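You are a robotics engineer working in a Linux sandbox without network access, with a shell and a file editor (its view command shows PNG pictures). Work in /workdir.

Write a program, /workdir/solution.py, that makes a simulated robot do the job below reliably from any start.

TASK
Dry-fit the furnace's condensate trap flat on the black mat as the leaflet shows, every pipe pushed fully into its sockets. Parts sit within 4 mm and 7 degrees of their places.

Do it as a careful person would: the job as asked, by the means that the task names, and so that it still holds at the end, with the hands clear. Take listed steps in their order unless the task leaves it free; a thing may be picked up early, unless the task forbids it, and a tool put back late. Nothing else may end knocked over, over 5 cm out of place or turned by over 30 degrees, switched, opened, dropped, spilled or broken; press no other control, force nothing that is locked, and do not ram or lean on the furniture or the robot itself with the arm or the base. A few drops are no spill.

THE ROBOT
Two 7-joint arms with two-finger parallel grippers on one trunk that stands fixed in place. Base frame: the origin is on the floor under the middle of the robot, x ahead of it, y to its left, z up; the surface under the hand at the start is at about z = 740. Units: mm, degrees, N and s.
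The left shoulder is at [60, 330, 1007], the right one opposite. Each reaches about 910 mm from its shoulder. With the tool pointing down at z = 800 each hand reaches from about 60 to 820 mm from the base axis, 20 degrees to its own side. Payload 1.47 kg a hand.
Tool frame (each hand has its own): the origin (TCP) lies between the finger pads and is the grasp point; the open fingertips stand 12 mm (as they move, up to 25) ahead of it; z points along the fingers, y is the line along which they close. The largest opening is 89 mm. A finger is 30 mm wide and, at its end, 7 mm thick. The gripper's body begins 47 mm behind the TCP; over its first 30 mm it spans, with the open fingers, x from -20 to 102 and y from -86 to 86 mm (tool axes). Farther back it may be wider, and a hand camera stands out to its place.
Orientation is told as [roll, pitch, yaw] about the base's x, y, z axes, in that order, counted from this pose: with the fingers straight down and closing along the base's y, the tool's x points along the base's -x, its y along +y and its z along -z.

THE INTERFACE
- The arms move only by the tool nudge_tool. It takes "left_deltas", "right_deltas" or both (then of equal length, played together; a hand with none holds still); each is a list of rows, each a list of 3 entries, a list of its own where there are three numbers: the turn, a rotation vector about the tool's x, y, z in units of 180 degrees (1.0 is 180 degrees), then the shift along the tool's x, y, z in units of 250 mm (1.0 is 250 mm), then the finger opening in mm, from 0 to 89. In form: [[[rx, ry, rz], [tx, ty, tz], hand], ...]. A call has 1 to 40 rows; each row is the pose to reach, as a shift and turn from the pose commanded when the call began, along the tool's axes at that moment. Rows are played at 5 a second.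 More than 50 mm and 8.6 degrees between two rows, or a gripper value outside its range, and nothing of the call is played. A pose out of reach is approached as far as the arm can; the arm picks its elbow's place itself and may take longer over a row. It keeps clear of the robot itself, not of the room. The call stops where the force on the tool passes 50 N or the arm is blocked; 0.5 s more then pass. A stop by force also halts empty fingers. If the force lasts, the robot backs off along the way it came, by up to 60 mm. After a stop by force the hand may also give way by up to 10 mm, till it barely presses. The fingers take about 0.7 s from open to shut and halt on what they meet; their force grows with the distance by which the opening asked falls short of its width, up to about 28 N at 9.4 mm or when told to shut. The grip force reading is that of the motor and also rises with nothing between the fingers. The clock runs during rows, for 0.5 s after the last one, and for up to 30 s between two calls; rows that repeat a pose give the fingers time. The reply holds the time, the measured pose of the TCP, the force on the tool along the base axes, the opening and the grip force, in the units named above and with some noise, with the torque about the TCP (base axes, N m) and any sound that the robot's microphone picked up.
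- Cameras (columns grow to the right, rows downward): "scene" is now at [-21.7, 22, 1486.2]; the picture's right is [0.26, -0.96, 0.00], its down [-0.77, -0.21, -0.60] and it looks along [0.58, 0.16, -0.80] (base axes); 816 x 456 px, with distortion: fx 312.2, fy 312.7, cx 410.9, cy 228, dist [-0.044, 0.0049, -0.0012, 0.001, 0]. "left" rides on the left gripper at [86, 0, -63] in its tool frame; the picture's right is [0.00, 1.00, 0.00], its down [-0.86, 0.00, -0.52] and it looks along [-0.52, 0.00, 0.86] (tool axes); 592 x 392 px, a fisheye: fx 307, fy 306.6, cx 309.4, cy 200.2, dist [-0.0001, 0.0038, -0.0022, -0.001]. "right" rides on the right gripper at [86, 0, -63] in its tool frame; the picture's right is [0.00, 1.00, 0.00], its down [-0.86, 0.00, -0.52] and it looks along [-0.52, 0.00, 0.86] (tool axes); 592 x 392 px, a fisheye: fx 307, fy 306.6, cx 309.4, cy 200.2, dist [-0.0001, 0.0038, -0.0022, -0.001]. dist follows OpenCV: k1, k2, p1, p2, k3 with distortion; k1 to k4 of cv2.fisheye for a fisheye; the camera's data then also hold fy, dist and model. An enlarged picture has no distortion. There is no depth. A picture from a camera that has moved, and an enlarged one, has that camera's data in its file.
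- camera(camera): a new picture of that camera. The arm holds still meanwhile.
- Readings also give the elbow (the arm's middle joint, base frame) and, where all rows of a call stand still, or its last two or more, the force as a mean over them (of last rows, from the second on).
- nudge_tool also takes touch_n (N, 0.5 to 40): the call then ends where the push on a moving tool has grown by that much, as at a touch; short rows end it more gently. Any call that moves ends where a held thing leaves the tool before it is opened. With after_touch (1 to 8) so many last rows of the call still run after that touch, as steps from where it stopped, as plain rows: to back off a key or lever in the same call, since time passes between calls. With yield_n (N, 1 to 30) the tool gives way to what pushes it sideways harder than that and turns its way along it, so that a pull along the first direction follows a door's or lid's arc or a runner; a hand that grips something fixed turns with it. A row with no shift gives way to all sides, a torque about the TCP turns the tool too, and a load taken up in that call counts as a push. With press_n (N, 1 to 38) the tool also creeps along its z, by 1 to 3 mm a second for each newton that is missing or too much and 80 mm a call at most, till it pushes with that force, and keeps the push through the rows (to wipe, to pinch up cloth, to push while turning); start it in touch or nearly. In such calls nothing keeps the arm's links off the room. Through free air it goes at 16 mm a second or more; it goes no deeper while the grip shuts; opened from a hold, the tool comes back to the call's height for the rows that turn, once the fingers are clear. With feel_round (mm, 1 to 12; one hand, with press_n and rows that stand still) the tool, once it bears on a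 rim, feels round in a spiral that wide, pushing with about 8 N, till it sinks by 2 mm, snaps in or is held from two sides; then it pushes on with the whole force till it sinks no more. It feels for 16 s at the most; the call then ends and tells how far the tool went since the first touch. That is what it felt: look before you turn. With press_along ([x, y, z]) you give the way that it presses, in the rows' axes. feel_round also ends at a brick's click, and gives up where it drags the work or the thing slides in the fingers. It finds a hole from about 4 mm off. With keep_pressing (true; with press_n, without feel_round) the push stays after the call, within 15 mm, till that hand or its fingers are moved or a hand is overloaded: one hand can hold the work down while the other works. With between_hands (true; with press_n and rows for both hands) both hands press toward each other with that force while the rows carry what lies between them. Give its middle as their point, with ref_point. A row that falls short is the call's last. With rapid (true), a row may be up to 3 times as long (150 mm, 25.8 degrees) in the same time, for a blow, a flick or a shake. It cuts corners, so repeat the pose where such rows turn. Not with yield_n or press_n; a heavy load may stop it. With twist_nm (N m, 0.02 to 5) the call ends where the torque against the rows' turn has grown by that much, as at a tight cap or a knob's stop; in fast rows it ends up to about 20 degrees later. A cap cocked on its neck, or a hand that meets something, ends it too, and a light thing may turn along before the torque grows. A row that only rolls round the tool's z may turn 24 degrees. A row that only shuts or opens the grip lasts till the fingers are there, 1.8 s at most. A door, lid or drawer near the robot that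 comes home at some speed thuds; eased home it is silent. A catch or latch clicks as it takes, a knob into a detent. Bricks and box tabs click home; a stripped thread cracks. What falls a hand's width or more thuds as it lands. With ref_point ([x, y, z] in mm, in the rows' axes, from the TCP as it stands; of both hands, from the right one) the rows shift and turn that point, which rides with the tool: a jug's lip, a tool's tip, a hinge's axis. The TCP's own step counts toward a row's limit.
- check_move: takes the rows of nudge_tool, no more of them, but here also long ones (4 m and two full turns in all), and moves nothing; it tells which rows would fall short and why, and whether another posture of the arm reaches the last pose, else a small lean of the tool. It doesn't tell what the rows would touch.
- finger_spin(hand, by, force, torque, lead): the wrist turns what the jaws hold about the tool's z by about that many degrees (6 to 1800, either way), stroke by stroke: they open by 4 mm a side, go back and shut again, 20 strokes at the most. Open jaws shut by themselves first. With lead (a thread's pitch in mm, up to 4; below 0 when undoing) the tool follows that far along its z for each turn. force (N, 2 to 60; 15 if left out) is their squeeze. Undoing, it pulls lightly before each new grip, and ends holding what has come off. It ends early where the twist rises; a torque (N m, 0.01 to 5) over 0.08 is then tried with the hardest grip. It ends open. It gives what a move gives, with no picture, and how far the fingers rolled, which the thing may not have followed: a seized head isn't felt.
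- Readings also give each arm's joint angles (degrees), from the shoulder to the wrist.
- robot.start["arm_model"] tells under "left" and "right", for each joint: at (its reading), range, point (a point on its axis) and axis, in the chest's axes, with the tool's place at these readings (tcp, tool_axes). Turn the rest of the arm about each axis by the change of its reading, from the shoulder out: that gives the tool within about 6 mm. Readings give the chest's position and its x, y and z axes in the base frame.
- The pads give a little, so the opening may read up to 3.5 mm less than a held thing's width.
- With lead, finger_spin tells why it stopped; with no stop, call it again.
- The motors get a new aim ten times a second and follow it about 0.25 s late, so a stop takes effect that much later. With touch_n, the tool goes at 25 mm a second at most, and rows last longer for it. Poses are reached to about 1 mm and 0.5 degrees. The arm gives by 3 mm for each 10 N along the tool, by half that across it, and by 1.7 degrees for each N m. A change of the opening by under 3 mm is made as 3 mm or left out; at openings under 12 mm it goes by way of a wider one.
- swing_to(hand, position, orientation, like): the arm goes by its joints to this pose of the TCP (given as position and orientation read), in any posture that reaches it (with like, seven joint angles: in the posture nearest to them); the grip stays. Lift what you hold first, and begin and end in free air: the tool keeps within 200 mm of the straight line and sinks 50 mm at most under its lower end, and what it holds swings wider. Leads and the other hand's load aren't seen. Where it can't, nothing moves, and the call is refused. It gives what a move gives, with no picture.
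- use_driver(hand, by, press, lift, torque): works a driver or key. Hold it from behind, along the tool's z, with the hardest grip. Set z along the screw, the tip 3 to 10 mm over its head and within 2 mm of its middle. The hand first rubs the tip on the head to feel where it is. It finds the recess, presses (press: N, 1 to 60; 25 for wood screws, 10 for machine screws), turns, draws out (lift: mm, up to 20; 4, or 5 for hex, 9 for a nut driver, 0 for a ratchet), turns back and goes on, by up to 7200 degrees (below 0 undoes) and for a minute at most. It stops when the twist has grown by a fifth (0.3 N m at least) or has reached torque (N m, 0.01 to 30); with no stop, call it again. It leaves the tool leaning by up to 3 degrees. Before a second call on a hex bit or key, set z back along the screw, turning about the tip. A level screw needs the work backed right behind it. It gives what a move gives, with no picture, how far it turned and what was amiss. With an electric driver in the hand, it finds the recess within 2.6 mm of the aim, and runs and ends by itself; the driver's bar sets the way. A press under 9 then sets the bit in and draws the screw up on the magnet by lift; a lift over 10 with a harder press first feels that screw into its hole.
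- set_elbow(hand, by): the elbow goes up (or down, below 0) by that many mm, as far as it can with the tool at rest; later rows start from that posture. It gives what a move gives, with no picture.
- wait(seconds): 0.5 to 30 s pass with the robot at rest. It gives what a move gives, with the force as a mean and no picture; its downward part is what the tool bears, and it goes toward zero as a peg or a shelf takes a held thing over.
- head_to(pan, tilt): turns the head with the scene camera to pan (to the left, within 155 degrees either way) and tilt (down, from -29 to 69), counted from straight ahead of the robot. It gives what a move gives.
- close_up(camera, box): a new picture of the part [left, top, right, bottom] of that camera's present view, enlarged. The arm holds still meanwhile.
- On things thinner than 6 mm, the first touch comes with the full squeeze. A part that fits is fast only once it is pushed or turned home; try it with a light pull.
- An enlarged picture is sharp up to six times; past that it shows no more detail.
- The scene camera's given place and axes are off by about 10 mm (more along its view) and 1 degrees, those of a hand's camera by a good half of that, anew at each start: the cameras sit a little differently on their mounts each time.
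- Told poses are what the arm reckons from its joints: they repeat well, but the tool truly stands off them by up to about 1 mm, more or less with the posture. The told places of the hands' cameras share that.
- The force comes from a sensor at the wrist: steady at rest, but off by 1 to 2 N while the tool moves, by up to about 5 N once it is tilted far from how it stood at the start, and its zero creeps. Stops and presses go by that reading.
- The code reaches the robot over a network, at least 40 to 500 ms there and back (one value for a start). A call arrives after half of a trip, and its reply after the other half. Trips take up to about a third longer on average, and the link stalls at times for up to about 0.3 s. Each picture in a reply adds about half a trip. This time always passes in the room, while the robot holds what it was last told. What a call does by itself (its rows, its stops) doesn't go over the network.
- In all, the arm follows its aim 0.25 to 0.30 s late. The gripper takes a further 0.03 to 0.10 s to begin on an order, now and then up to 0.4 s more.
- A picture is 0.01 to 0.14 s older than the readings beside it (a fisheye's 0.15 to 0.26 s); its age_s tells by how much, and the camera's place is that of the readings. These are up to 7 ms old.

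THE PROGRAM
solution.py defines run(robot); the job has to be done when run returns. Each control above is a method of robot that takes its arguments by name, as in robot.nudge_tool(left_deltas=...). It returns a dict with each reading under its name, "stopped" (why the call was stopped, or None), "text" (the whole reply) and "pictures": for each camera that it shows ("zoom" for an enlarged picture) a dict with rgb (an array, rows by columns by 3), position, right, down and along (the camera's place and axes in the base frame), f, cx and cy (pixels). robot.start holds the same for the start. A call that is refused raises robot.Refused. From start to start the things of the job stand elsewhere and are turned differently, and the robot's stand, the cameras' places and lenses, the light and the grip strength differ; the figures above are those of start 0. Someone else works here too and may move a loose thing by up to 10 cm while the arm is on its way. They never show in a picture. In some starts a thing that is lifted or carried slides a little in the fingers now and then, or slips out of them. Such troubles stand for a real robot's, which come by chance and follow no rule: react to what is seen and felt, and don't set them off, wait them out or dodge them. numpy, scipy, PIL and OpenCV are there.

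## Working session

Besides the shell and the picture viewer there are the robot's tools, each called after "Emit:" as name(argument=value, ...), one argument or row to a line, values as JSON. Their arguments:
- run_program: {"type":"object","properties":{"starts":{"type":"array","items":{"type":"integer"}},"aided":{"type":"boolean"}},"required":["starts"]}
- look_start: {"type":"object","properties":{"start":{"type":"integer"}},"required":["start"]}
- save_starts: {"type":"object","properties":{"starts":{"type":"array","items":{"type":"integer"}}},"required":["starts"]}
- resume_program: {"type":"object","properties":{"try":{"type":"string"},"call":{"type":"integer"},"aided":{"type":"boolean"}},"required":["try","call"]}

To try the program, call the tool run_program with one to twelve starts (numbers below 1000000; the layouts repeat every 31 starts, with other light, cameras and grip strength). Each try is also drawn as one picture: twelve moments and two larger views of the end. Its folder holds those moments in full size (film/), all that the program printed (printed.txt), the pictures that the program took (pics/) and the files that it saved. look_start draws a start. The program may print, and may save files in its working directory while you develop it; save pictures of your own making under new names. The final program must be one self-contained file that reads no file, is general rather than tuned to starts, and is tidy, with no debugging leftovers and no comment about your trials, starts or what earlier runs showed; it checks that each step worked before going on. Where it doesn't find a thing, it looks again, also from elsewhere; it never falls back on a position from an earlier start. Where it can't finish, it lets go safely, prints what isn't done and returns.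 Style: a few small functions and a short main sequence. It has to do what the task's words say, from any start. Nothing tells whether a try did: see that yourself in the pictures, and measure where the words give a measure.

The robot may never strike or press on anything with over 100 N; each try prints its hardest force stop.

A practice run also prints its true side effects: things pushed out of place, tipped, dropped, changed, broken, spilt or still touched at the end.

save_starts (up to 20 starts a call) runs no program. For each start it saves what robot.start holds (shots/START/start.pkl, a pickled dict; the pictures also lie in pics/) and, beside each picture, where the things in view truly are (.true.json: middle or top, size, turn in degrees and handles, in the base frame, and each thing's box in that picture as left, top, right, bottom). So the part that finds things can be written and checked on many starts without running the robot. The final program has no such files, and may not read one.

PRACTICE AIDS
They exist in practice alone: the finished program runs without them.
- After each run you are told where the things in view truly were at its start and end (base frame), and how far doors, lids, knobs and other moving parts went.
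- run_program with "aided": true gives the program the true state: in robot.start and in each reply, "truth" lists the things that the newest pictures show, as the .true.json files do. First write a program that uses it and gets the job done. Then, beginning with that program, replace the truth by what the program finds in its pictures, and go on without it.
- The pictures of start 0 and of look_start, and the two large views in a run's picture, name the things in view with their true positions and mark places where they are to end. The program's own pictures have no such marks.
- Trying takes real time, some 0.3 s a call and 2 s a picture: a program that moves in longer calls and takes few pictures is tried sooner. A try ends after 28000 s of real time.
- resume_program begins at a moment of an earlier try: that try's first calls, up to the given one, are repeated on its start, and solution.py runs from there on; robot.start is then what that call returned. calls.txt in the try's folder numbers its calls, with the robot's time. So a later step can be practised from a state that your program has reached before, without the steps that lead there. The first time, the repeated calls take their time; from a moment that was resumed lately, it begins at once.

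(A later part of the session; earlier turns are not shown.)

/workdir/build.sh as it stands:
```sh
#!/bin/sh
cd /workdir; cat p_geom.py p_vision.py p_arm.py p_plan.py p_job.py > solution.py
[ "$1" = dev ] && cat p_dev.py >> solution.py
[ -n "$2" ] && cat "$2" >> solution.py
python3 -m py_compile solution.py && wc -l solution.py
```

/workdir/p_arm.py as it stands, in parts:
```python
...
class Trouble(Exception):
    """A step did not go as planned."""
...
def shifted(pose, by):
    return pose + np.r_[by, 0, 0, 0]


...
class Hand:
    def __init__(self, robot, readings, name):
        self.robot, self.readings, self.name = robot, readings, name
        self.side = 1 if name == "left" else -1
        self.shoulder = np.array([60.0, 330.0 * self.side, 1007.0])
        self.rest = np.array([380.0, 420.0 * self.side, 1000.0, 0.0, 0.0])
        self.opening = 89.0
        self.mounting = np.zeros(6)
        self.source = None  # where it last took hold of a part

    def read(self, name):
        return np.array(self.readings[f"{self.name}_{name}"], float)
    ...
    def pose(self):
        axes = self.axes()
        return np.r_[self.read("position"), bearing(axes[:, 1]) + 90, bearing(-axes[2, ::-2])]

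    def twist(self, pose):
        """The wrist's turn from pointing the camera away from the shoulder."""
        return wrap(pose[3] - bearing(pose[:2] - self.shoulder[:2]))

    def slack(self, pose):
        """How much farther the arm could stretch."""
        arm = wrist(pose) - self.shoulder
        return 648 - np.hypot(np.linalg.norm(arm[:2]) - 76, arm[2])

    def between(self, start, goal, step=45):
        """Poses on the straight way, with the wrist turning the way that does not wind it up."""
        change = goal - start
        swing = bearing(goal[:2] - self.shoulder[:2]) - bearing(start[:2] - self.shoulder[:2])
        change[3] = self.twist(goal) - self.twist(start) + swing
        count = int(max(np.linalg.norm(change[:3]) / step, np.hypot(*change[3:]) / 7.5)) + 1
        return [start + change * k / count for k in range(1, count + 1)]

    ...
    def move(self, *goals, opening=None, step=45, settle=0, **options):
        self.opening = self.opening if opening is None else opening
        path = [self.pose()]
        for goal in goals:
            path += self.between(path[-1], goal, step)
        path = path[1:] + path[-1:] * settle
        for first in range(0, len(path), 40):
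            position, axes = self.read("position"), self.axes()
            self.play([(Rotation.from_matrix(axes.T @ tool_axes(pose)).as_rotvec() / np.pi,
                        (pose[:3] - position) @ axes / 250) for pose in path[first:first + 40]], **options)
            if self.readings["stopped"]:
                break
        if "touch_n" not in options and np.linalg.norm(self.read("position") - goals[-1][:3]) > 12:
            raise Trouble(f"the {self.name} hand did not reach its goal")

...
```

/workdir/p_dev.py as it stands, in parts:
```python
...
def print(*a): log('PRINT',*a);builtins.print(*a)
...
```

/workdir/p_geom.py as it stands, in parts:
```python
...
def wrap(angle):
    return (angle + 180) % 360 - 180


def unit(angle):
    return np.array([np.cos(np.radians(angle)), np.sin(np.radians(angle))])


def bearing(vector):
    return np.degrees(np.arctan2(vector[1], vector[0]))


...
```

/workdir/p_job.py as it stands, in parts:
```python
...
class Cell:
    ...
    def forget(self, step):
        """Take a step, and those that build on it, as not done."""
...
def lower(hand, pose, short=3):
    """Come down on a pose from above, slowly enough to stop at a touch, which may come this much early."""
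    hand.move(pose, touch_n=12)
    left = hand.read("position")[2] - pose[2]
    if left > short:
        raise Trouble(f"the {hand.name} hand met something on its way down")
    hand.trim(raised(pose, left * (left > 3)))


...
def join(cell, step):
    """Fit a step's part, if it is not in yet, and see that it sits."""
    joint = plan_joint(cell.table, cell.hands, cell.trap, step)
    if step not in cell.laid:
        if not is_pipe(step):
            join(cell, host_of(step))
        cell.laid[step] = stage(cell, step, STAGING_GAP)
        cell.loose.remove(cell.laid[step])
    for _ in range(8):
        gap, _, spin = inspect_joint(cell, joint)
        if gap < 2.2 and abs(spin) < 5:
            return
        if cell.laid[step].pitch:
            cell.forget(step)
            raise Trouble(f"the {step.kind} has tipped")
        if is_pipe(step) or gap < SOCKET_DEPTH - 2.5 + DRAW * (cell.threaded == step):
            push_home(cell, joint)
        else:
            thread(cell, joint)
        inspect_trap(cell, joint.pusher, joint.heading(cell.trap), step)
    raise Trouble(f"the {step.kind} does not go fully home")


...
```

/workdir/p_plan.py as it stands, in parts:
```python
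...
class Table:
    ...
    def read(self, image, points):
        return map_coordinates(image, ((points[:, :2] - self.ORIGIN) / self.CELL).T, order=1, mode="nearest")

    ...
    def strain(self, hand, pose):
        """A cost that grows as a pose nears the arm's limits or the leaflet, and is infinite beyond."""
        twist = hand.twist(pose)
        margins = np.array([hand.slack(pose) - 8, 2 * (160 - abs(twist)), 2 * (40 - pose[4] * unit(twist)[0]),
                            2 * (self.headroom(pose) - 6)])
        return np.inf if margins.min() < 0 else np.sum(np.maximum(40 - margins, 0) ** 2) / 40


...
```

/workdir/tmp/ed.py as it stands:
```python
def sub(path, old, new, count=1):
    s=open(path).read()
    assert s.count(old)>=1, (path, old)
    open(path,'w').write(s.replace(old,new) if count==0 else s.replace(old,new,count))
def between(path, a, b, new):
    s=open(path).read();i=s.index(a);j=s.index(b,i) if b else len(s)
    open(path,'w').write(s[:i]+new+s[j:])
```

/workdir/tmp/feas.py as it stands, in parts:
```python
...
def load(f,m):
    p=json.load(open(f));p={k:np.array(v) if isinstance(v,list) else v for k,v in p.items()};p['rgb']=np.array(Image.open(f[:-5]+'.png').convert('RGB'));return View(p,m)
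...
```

```bash
cd /workdir && grep -n "did not reach" runs/032_start69/log.txt | head -1; grep -v TRUE runs/032_start69/log.txt | grep -m1 "did not reach" -B14 -A22 | cut -c1-260
```

```text
219:[760 t1723] TROUBLE in push_home the right hand did not reach its goal
[689 t1585]   confirm l short pipe lean 20 slant 52 d [ 0.3  0.7 -0. ] s0.90 m176 p0 err[-0.2 -1.1  0.5] z753.0 tilt90
[707 t1617]   measure l H183 trap [642.3  45.   -2.7] | 0:-1.1,-0.4,0.7 1:-1.1,-0.1,-0.7 9:29.8,1.0,-0.3
[709 t1621]   confirm l short pipe lean 16 slant 52 d [ 0.1 -1.  -0.1] s1.00 m187 p0 err[ 0.  -1.3 -0. ] z753.0 tilt90
[730 t1660]   squeezed: pusher 4.1 holder 4.7 N, holder at -4.5
[735 t1671]   push_home ok
[738 t1675]   measure l H342 trap [641.6  44.7  -2.9] | 0:-0.4,-0.2,-0.2 1:-0.4,-0.1,-0.0 2:-0.0,0.1,-0.1 3:-0.1,-0.1,-0.5 4:0.0,0.0,0.1 5:-0.0,-0.4,0.4 6:0.1,-0.4,0.2 7:4.8,-0.0,-0.0 8:-0.6,-1.0,0.7 9:0.3,0.5,-0.0
[740 t1682]   measure l H183 trap [642.   45.6  -2.8] | 0:-0.2,-0.4,-0.4 1:-0.2,-0.1,-0.1 9:0.6,0.6,-0.4
[740 t1682] STEP 10 short pipe
[740 t1682]  joint r (0, 16, 0, 0)
[742 t1687]  examine l short pipe [834.4 527.   14.5]  s1.00 err[ 1.4 -2.   0.5] z753.0 tilt90
[742 t1687]  carry l short pipe  w 26 [824.8 524.6 771.6  14.5 -28. ] -> [709.1  42.3 771.6  -2.8 -28. ]
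[744 t1691]   confirm l short pipe lean -28 slant 14 d [ 0.1 -0.  -0.1] s0.87 m132 p0 err[ 1.4 -2.   0.5] z753.0 tilt90
[759 t1720]   measure r H175 trap [641.5  46.5  -2.7] | 0:0.1,-0.3,-0.4 1:0.1,-0.2,-0.0 8:-0.1,-1.2,1.7 9:0.2,0.7,-0.8 10:29.8,-1.0,-0.2
[760 t1723]   reply: right hand out of reach, approached as far as the arm can: row 5 (row 5: the arm is stretched; short by 6.0 mm and 6.0 degrees)
[760 t1723] TROUBLE in push_home the right hand did not reach its goal
[762 t1728] SEARCH ()
[784 t1776]  found 3 loose 11 laid
[784 t1776] STEP 10 short pipe
[784 t1776]  joint r (0, 16, 0, 0)
[786 t1810]   measure r H172 trap [641.7  46.4  -2.7] | 0:-0.1,-0.3,-0.2 1:-0.1,-0.2,-0.1 8:0.1,-1.1,1.9 9:0.3,0.6,-0.8 10:29.9,-1.1,-0.3
[787 t1813]   reply: right hand out of reach, approached as far as the arm can: row 5 (row 5: the arm is stretched; short by 6.0 mm and 7.0 degrees)
[787 t1813] TROUBLE in push_home the right hand did not reach its goal
[788 t1818] SEARCH ()
[810 t1867]  found 3 loose 11 laid
[810 t1867] STEP 10 short pipe
[810 t1867]  joint r (0, 16, 0, 0)
[812 t1902]   measure r H175 trap [641.8  46.5  -2.7] | 0:-0.2,-0.2,-0.1 1:-0.2,-0.2,-0.1 8:0.1,-1.1,1.9 9:0.3,0.7,-0.8 10:30.0,-1.1,-0.3
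[813 t1905]   reply: right hand out of reach, approached as far as the arm can: row 5 (row 5: the arm is stretched; short by 5.0 mm and 6.0 degrees)
[813 t1905] TROUBLE in push_home the right hand did not reach its goal
[814 t1909] SEARCH ()
[836 t1956]  found 3 loose 11 laid
[836 t1956] STEP 10 short pipe
[836 t1956]  joint r (0, 16, 0, 0)
[838 t1991]   measure r H173 trap [641.6  46.2  -2.7] | 0:-0.1,-0.3,-0.2 1:-0.1,-0.2,-0.0 8:0.1,-1.3,1.7 9:0.3,0.8,-0.7 10:29.8,-1.1,-0.1
[839 t1993]   reply: right hand out of reach, approached as far as the arm can: row 5 (row 5: the arm is stretched; short by 7.0 mm and 7.0 degrees)
[839 t1993] TROUBLE in push_home the right hand did not reach its goal
[840 t1998] SEARCH ()
```

```bash
cd /workdir && show(){ echo "=== $1 call $2"; grep -v TRUE runs/032_start$1/log.txt | grep "^\[$2 " | cut -c1-250; grep " joint " runs/032_start$1/log.txt | awk -v n=$2 '{split($1,a,"[");if(a[2]+0<=n)l=$0}END{print l}'; awk -v n=$2 '$1>=n-3 && $1<=n' runs/032_start$1/trace.txt | sed 's/ F .* o / o /' | cut -c1-220; }; show 69 760; show 71 534; show 71 775; show 39 482; show 45 883; grep -h "out of reach" runs/03[12]_start*/log.txt | wc -l; grep -c "out of reach" runs/03[12]_start*/log.txt | grep -v ":0" | tr '\n' ' '
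```

```text
=== 69 call 760
[760 t1723]   reply: right hand out of reach, approached as far as the arm can: row 5 (row 5: the arm is stretched; short by 6.0 mm and 6.0 degrees)
[760 t1723] TROUBLE in push_home the right hand did not reach its goal
[740 t1682]  joint r (0, 16, 0, 0)
757 swing_to
758 1720.0 r 17 [680.3, 2.0, 855.0] [0.2, 14.8, -92.8] o 88.9 0.1 | [379.6, 420.1, 1000.0] [-0.1, 0.1, -179.9] [0.1, 0.1, 0.6] q [14, 50, 18, 67, -1, 58, -62]
759 camera
760 1722.9 r 18 [693.2, 14.4, 842.7] [0.1, 5.2, -64.2] o 88.9 0.0 | [379.5, 420.1, 1000.0] [-0.1, 0.1, -179.9] [0.1, 0.4, 0.4] q [24, 74, 17, 21, -11, 85, -86]
=== 71 call 534
[534 t1208]   reply: left hand out of reach, approached as far as the arm can: row 7 (row 7: the arm is stretched; short by 7.0 mm and 7.0 degrees)
[534 t1208] TROUBLE in push_home the left hand did not reach its goal
[517 t1171]  joint l (0, 16, 0, 9)
531 1200.8 l 2 [697.1, -46.6, 816.3] [-0.3, 20.4, -178.7] o 39.2 0.1 | [380.6, -420.7, 999.2] [-0.1, 0.0, -179.9] [0.0, 0.6, -0.3] q [41, 53, -12, 69, -3, 42, 39]
532 1205.1 l 18 [667.1, -6.1, 859.9] [0.1, 15.1, 91.9] o 88.8 0.1 | [380.6, -420.6, 999.3] [-0.1, 0.1, -179.9] [-0.1, 0.8, 0.1] q [11, 48, 23, 70, -4, 57, -61]
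533 camera
534 1208.4 l 18 [686.1, -24.8, 838.8] [-0.1, 0.8, 49.9] o 88.8 0.0 | [380.5, -420.8, 999.3] [-0.1, 0.1, -179.9] [-0.2, 0.7, -0.1] q [26, 73, 18, 24, -16, 84, -98]
=== 71 call 775
[775 t1887]   reply: right hand out of reach, approached as far as the arm can: row 1 (row 1: the arm would meet the other arm; short by 12.0 mm and 0.0 degrees)
[775 t1887] TROUBLE in push_home the right hand did not reach its goal
[736 t1814]  joint l (180, -8, 0, 9)
772 1882.4 r 3 [457.8, 39.7, 768.9] [-0.3, -8.5, 1.4] o 0.0 22.6 | [709.9, 44.9, 773.0] [-0.4, 7.9, -178.8] [2.8, 0.6, -1.2] q [28, 29, 16, 116, -26, 32, -117]
773 1884.6 r 7 [445.8, 39.1, 769.8] [0.3, -9.0, 0.7] o 0.0 22.3 | [708.8, 44.3, 772.6] [-0.4, 7.7, -178.8] [-0.9, 0.2, -1.2] q [29, 27, 16, 119, -27, 30, -115]
774 1886.0 l 2 [708.9, 44.3, 772.7] [-0.4, 7.7, -178.8] o 38.8 0.0 | [445.8, 39.1, 769.7] [0.3, -9.0, 0.7] [-0.6, 0.9, -0.7] q [41, 60, -27, 65, 24, 54, 15]
775 1886.9 r 2 [445.7, 38.7, 779.2] [-0.3, -9.5, 0.8] o 0.0 22.2 | [708.8, 44.3, 772.6] [-0.4, 7.7, -178.8] [-0.7, 0.1, -0.6] q [29, 26, 16, 119, -27, 32, -115]
=== 39 call 482
[482 t1090]   reply: right hand out of reach, approached as far as the arm can: row 3 (row 3: the arm would meet the other arm; short by 36.0 mm and 0.0 degrees)
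[482 t1090] TROUBLE in push_home the right hand did not reach its goal
[429 t960]  joint l (180, 16, 0, 9)
479 1082.5 l 3 [563.2, -53.5, 767.4] [-0.1, 0.0, 179.3] o 45.2 0.1 | [379.8, -420.0, 999.1] [-0.3, 0.2, -179.9] [-0.4, 0.3, -0.2] q [-109, -58, 131, 82, 47, 61, 12]
480 1083.8 l 2 [563.3, -53.5, 767.5] [-0.1, 0.0, 179.3] o 32.8 26.1 | [379.8, -420.0, 999.1] [-0.3, 0.2, -179.9] [-0.5, 0.2, -0.2] q [-109, -58, 131, 82, 47, 62, 12]
481 1089.2 r 24 [298.4, -169.5, 842.1] [-0.1, 0.3, -0.6] o 0.0 20.9 | [563.2, -53.6, 767.4] [-0.1, 0.1, 179.3] [0.4, 0.3, 0.4] q [44, -24, -11, 163, -7, 42, -140]
482 1090.5 r 5 [327.4, -83.0, 821.1] [-0.1, -0.1, -0.7] o 0.0 21.5 | [563.2, -53.5, 767.4] [-0.1, 0.1, 179.4] [0.4, 0.0, 0.2] q [50, -5, -7, 150, -1, 35, -136]
=== 45 call 883
[883 t2060]   reply: right hand out of reach, approached as far as the arm can: row 3 (row 3: the arm would meet the other arm; short by 28.0 mm and 0.0 degrees)
[883 t2060] TROUBLE in push_home the right hand did not reach its goal
[846 t1978]  joint l (180, 0, 0, 0)
880 2051.2 l 3 [575.8, 38.3, 767.5] [0.2, 0.0, 178.7] o 37.6 0.0 | [380.9, -418.3, 1001.7] [0.1, -0.1, 179.8] [0.3, -0.6, -0.7] q [-118, -46, 141, 96, 36, 51, 6]
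881 2052.6 l 2 [575.7, 37.9, 767.6] [-0.3, 0.0, 178.7] o 25.9 20.1 | [380.9, -418.3, 1001.7] [0.1, -0.1, 179.8] [0.3, -0.4, -0.6] q [-118, -46, 141, 96, 36, 52, 7]
882 2058.2 r 24 [309.4, -77.9, 841.7] [-0.3, -0.1, 0.0] o 0.0 16.5 | [575.7, 38.0, 767.6] [-0.3, -0.1, 178.7] [-0.2, 0.0, 0.5] q [43, -10, 3, 150, 0, 39, -135]
883 2059.8 r 5 [311.3, 15.0, 818.9] [0.1, 0.0, -0.2] o 0.0 16.5 | [575.8, 38.0, 767.7] [-0.2, 0.0, 178.7] [0.0, -0.1, 0.3] q [46, 6, 8, 137, -1, 37, -125]
24
runs/031_start11/log.txt:1 runs/032_start39/log.txt:1 runs/032_start45/log.txt:3 runs/032_start69/log.txt:12 runs/032_start71/log.txt:7 
```

```bash
cd /workdir && python3 - <<'E'
import pickle,glob,numpy as np
np.set_printoptions(precision=1,suppress=True,linewidth=200)
f=sorted(glob.glob('shots/*/start.pkl'))[0];s=pickle.load(open(f,'rb'));m=s['arm_model']
for h in('left','right'):
    print(h,{k:v for k,v in m[h].items() if k!='joints'})
    for j in m[h]['joints']: print(j)
print([k for k in s if 'chest' in k],[s[k] for k in s if 'chest' in k])
E
```

```text
left {'at': [-62.3, -41.47, 37.25, 126.13, 23.6, 88.99, 146.99], 'range': [[-175.0, 175.0], [-116.0, 118.0], [-175.0, 175.0], [-3.0, 181.0], [-175.0, 175.0], [-95.0, 178.0], [-175.0, 175.0]], 'point': [[60.0, 330.0, 0.0], [60.0, 330.0, 0.0], [-30.2, 158.2, 219.6], [12.5, 171.2, 247.2], [317.5, 332.4, 312.7], [317.5, 332.4, 312.7], [381.3, 373.9, 215.8]], 'axis': [[0.0, 0.0, -1.0], [-0.8854, 0.4649, 0.0], [0.3078, 0.5863, -0.7493], [-0.4939, 0.7716, 0.4008], [-0.8383, -0.545, 0.0162], [-0.545, 0.8384, 0.0005], [-0.0009, -0.0012, 1.0]], 'slides': [False, False, False, False, False, False, False], 'tcp': [381.5, 374.1, 66.0], 'tool_axes': [[-1.0, -0.0003, -0.0009], [-0.0003, 1.0, 0.0012], [0.0009, 0.0012, -1.0]]}Traceback (most recent call last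):
  File "<stdin>", line 6, in <module>
KeyError: 'joints'
```

```bash
cd /workdir && show(){ echo "=== $1 call $2"; grep -v TRUE runs/032_start$1/log.txt | grep "^\[$2 " -B3 -A6| cut -c1-200; awk -v n=$2 '$1>=n-1 && $1<=n' runs/032_start$1/trace.txt | sed 's/ | .* q / q /' | cut -c1-220; }; show 37 957; show 45 535; show 69 87; grep "out of reach" runs/031_start11/log.txt runs/032_start45/log.txt | cut -c1-220
```

```text
=== 37 call 957
[947 t1969]  examine r barb [ 603.3 -345.9  276.2]  s0.94 err[-0.4 -0.8  0.2] z757.0 tilt90
[947 t1969]  carry r barb  w 33 [ 603.3 -345.9  767.   456.2    0. ] -> [ 501.7 -145.7  767.    90.9    0. ]
[949 t1973]   confirm r barb lean 0 slant 34 d [ 0.2 -0.  -0.2] s0.98 m188 p0 err[-0.4 -0.8  0.2] z757.0 tilt90
[957 t1985]   reply: stopped in row 1 (right hand): the held thing left the tool; the commanded pose is now the measured one
[957 t1985] TROUBLE in carry the right hand met something on its way down
[961 t1992] SEARCH ()
[983 t2037]  found 1 loose 13 laid
[983 t2037] STEP 13 barb
[983 t2037]  joint r (180, 16, 0, 9)
[983 t2037] STEP 7 short pipe
[983 t2037]  joint r (180, 16, 0, 9)
956 1983.6 r 4 [501.8, -146.4, 812.1] [-0.1, 0.0, -89.0] F [0.3, -0.3, 1.0] M [0.03, 0.01, 0.02] o 32.8 26.1 q [-35, 29, 60, 124, -36, 46, -43]
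957 1984.8 r 1 [502.1, -145.8, 793.5] [-0.1, 0.0, -89.0] F [0.7, 0.2, 1.8] M [-0.04, 0.01, 0.02] o 21.2 0.2 q [-32, 31, 57, 124, -38, 44, -42]
=== 45 call 535
[526 t1210]  examine l medium pipe [422.2 297.   -1.3]  s1.00 err[ 0.2 -1.  -0.3] z753.0 tilt90
[526 t1210]  carry l medium pipe  w 26 [422.2 297.  767.5  -1.3   0. ] -> [569.  -51.  767.5  -1.2   0. ]
[528 t1214]   confirm l medium pipe lean 0 slant 39 d [-0.2 -0.4  0.1] s0.97 m244 p0 err[ 0.2 -1.  -0.3] z753.0 tilt90
[535 t1228]   reply: stopped in row 1 (left hand): the held thing left the tool; the commanded pose is now the measured one
[535 t1228] TROUBLE in carry the left hand met something on its way down
[538 t1234] SEARCH ()
[560 t1284]  found 6 loose 8 laid
[560 t1284] STEP 8 medium pipe
[560 t1284]  joint l (180, 0, 0, 0)
[562 t1318]  examine r medium pipe [569.4 -50.8  -1.4]  s1.00 err[-0.6  0.2 -0.4] z753.0 tilt90
[562 t1318]  carry r medium pipe  w 26 [569.4 -50.8 767.5  -1.4   0. ] -> [569.  -51.  767.5  -1.2   0. ]
534 1225.4 l 3 [568.7, -51.3, 812.8] [0.0, 0.0, 178.7] F [0.1, -0.1, 0.5] M [0.0, 0.02, 0.02] o 25.9 20.0 q [26, 43, 14, 83, -12, 56, 42]
535 1227.6 l 1 [570.0, -50.5, 788.6] [-0.1, 0.0, 178.7] F [0.2, 0.6, 1.8] M [-0.01, 0.05, 0.03] o 14.4 1.0 q [27, 45, 14, 83, -12, 53, 42]
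=== 69 call 87
[74 t222]  examine l grey tee [641.3 225.2 240.2]  s1.00 err[ 0.4 -1.2  0.2] z757.0 tilt0
[74 t222]  carry l grey tee  w 72 [641.3 225.2 760.5 420.2   0. ] -> [647.5  45.  760.5 270.    0. ]
[76 t225]   confirm l grey tee lean 0 slant 39 d [-0.2 -0.5  0.1] s0.94 m257 p0 err[ 0.4 -1.2  0.2] z757.0 tilt0
[87 t244]   reply: stopped in row 1 (left hand): the force on the tool changed by as much as was asked; the commanded pose now lies on the row's line, as far along as the tool got
[87 t244] TROUBLE in carry the left hand met something on its way down
[90 t252]   reply: stopped in row 2 (left hand): the force on the tool changed by as much as was asked; the commanded pose now lies on the row's line, as far along as the tool got
[95 t260] SEARCH ()
[117 t307]  found 14 loose 0 laid
[117 t307] STEP 0
[117 t307] site [647.5  45.    0. ]
[119 t340]  examine l grey tee [641.6 224.7 240.3]  s1.00 err[-0.3 -1.7  0.3] z757.0 tilt0
86 241.4 l 10 [647.6, 44.2, 804.8] [0.0, -0.4, 90.0] F [0.3, -0.7, 0.1] M [0.1, 0.03, 0.02] o 72.2 28.2 q [-7, 60, 54, 74, -49, 70, -40]
87 243.9 l 1 [647.5, 44.5, 777.7] [0.0, -0.1, 89.8] F [0.2, 0.0, 0.0] M [0.0, 0.01, 0.01] o 72.2 28.1 q [-7, 63, 54, 74, -52, 68, -40]
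runs/031_start11/log.txt:[493 t1085]   reply: right hand out of reach, approached as far as the arm can: row 2 (row 2: the arm would meet the other arm; short by 8.0 mm and 0.0 degrees)
runs/032_start45/log.txt:[883 t2060]   reply: right hand out of reach, approached as far as the arm can: row 3 (row 3: the arm would meet the other arm; short by 28.0 mm and 0.0 degrees)
runs/032_start45/log.txt:[1122 t2612]   reply: right hand out of reach, approached as far as the arm can: row 3 (row 3: the arm would meet the other arm; short by 4.0 mm and 0.0 degrees)
runs/032_start45/log.txt:[1131 t2627]   reply: right hand out of reach, approached as far as the arm can: row 2 (row 2: the arm would meet the other arm; short by 7.0 mm and 0.0 degrees)
```

```bash
cd /workdir && export OMP_NUM_THREADS=1 && python3 - <<'E'
import sys,re;sys.path.insert(0,'tmp')
from ed import *
sub('p_arm.py','''        self.source = None  # where it last took hold of a part
''','''        self.source = None  # where it last took hold of a part
        self.misses = []  # poses that it failed to get to
''')
sub('p_arm.py','''    def between(self, start, goal, step=45):
        """Poses on the straight way, with the wrist turning the way that does not wind it up."""''','''    def aversion(self, pose):
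        """A cost for a pose much like one that the hand has missed more than once."""
        alike = sum(np.linalg.norm(pose[:3] - miss[:3]) < 80 and (np.abs(wrap(pose[3:] - miss[3:])) < (20, 5)).all()
                    for miss in self.misses)
        return 25 * max(alike - 1, 0)

    def drawn_in(self, pose, slack):
        """The pose, moved toward the shoulder if it leaves the arm less slack than this."""
        return shifted(pose, max(slack - self.slack(pose), 0) * unit(bearing(self.shoulder[:2] - pose[:2])))

    def between(self, start, goal, step=45):
        """Poses on the straight way, with the wrist turning the way that does not wind it up."""''')
sub('p_arm.py','''        return [start + change * k / count for k in range(1, count + 1)]''','''        slack = min(self.slack(start), self.slack(goal), 15)
        return [self.drawn_in(start + change * k / count, slack) for k in range(1, count + 1)]''')
sub('p_arm.py','''            raise Trouble(f"the {self.name} hand did not reach its goal")''','''            self.misses.append(goals[-1])
            raise Trouble(f"the {self.name} hand did not reach its goal")''')
sub('p_job.py','''    if left > short:
''','''    if left > short:
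        hand.misses.append(pose)
''')
sub('p_plan.py','''else np.sum(np.maximum(40 - margins, 0) ** 2) / 40''','''else np.sum(np.maximum(40 - margins, 0) ** 2) / 40 + hand.aversion(pose)''')
E
./build.sh dev; awk 'length>120{print FILENAME": "FNR": "length}' p_geom.py p_vision.py p_arm.py p_plan.py p_job.py; python3 - <<'E'
exec(open('/workdir/solution.py').read().split("# ================= dev")[0])
np.set_printoptions(precision=1,suppress=True,linewidth=200)
h=Hand(None,{},'right');a=np.array([680.3,2,855,87.2,-14.8]);b=np.array([727,44,818,177.3,16])
P=np.array([a]+h.between(a,b));print([round(h.slack(p)) for p in P]);print(np.linalg.norm(np.diff(P[:,:3],axis=0),axis=1))
rng=np.random.default_rng(0);worst=0;low=99
for _ in range(4000):
    E=[]
    while len(E)<2:
        p=np.r_[rng.uniform(350,880),rng.uniform(-600,200),rng.uniform(810,1100),rng.uniform(-180,180),rng.uniform(-28,20)]
        if h.slack(p)>8 and abs(h.twist(p))<160: E.append(p)
    P=np.array([E[0]]+h.between(*E));worst=max(worst,np.linalg.norm(np.diff(P[:,:3],axis=0),axis=1).max());low=min(low,min(map(h.slack,P)))
print('largest row',worst,'least slack',low)
E
```

```text
1592 solution.py
[44, 30, 17, 14, 14, 14, 14, 14, 14, 14, 14, 14, 14, 14]
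[ 5.6  5.6  4.7  4.9  3.4  3.1  4.3  6.   7.9  9.6 11.1 12.3 13.2]
largest row 44.99504602488144 least slack 8.03900915865961
```

```bash
cd /workdir && python3 - <<'E'
import sys,re;sys.path.insert(0,'tmp')
from ed import *
sub('p_job.py','''    raise Trouble(f"the {step.kind} does not go fully home")''','''    if not cell.laid[step].fitted:
        cell.forget(step)
    raise Trouble(f"the {step.kind} does not go fully home")''')
E
./build.sh dev && mkdir -p old/v033 && cp p_*.py old/v033/ && export OMP_NUM_THREADS=1 && (timeout 560 python3 tmp/mock.py 7 > tmp/f1.txt 2>&1 & timeout 560 python3 tmp/mock.py 8 0.15 > tmp/f2.txt 2>&1; wait); cut -c1-220 tmp/f1.txt tmp/f2.txt
```

```text
1594 solution.py
MOCK 7 OK 14 t1592 edge 374 [839.9 179.2 -11. ] {' carry': 17}
MOCK 8 OK 14 t1763 edge 329 [807.3  14.7  11.5] {'slip out': 2, 'moved': 2, 'TROUBLE': 3, 'SEARCH': 3, ' carry': 21}
```

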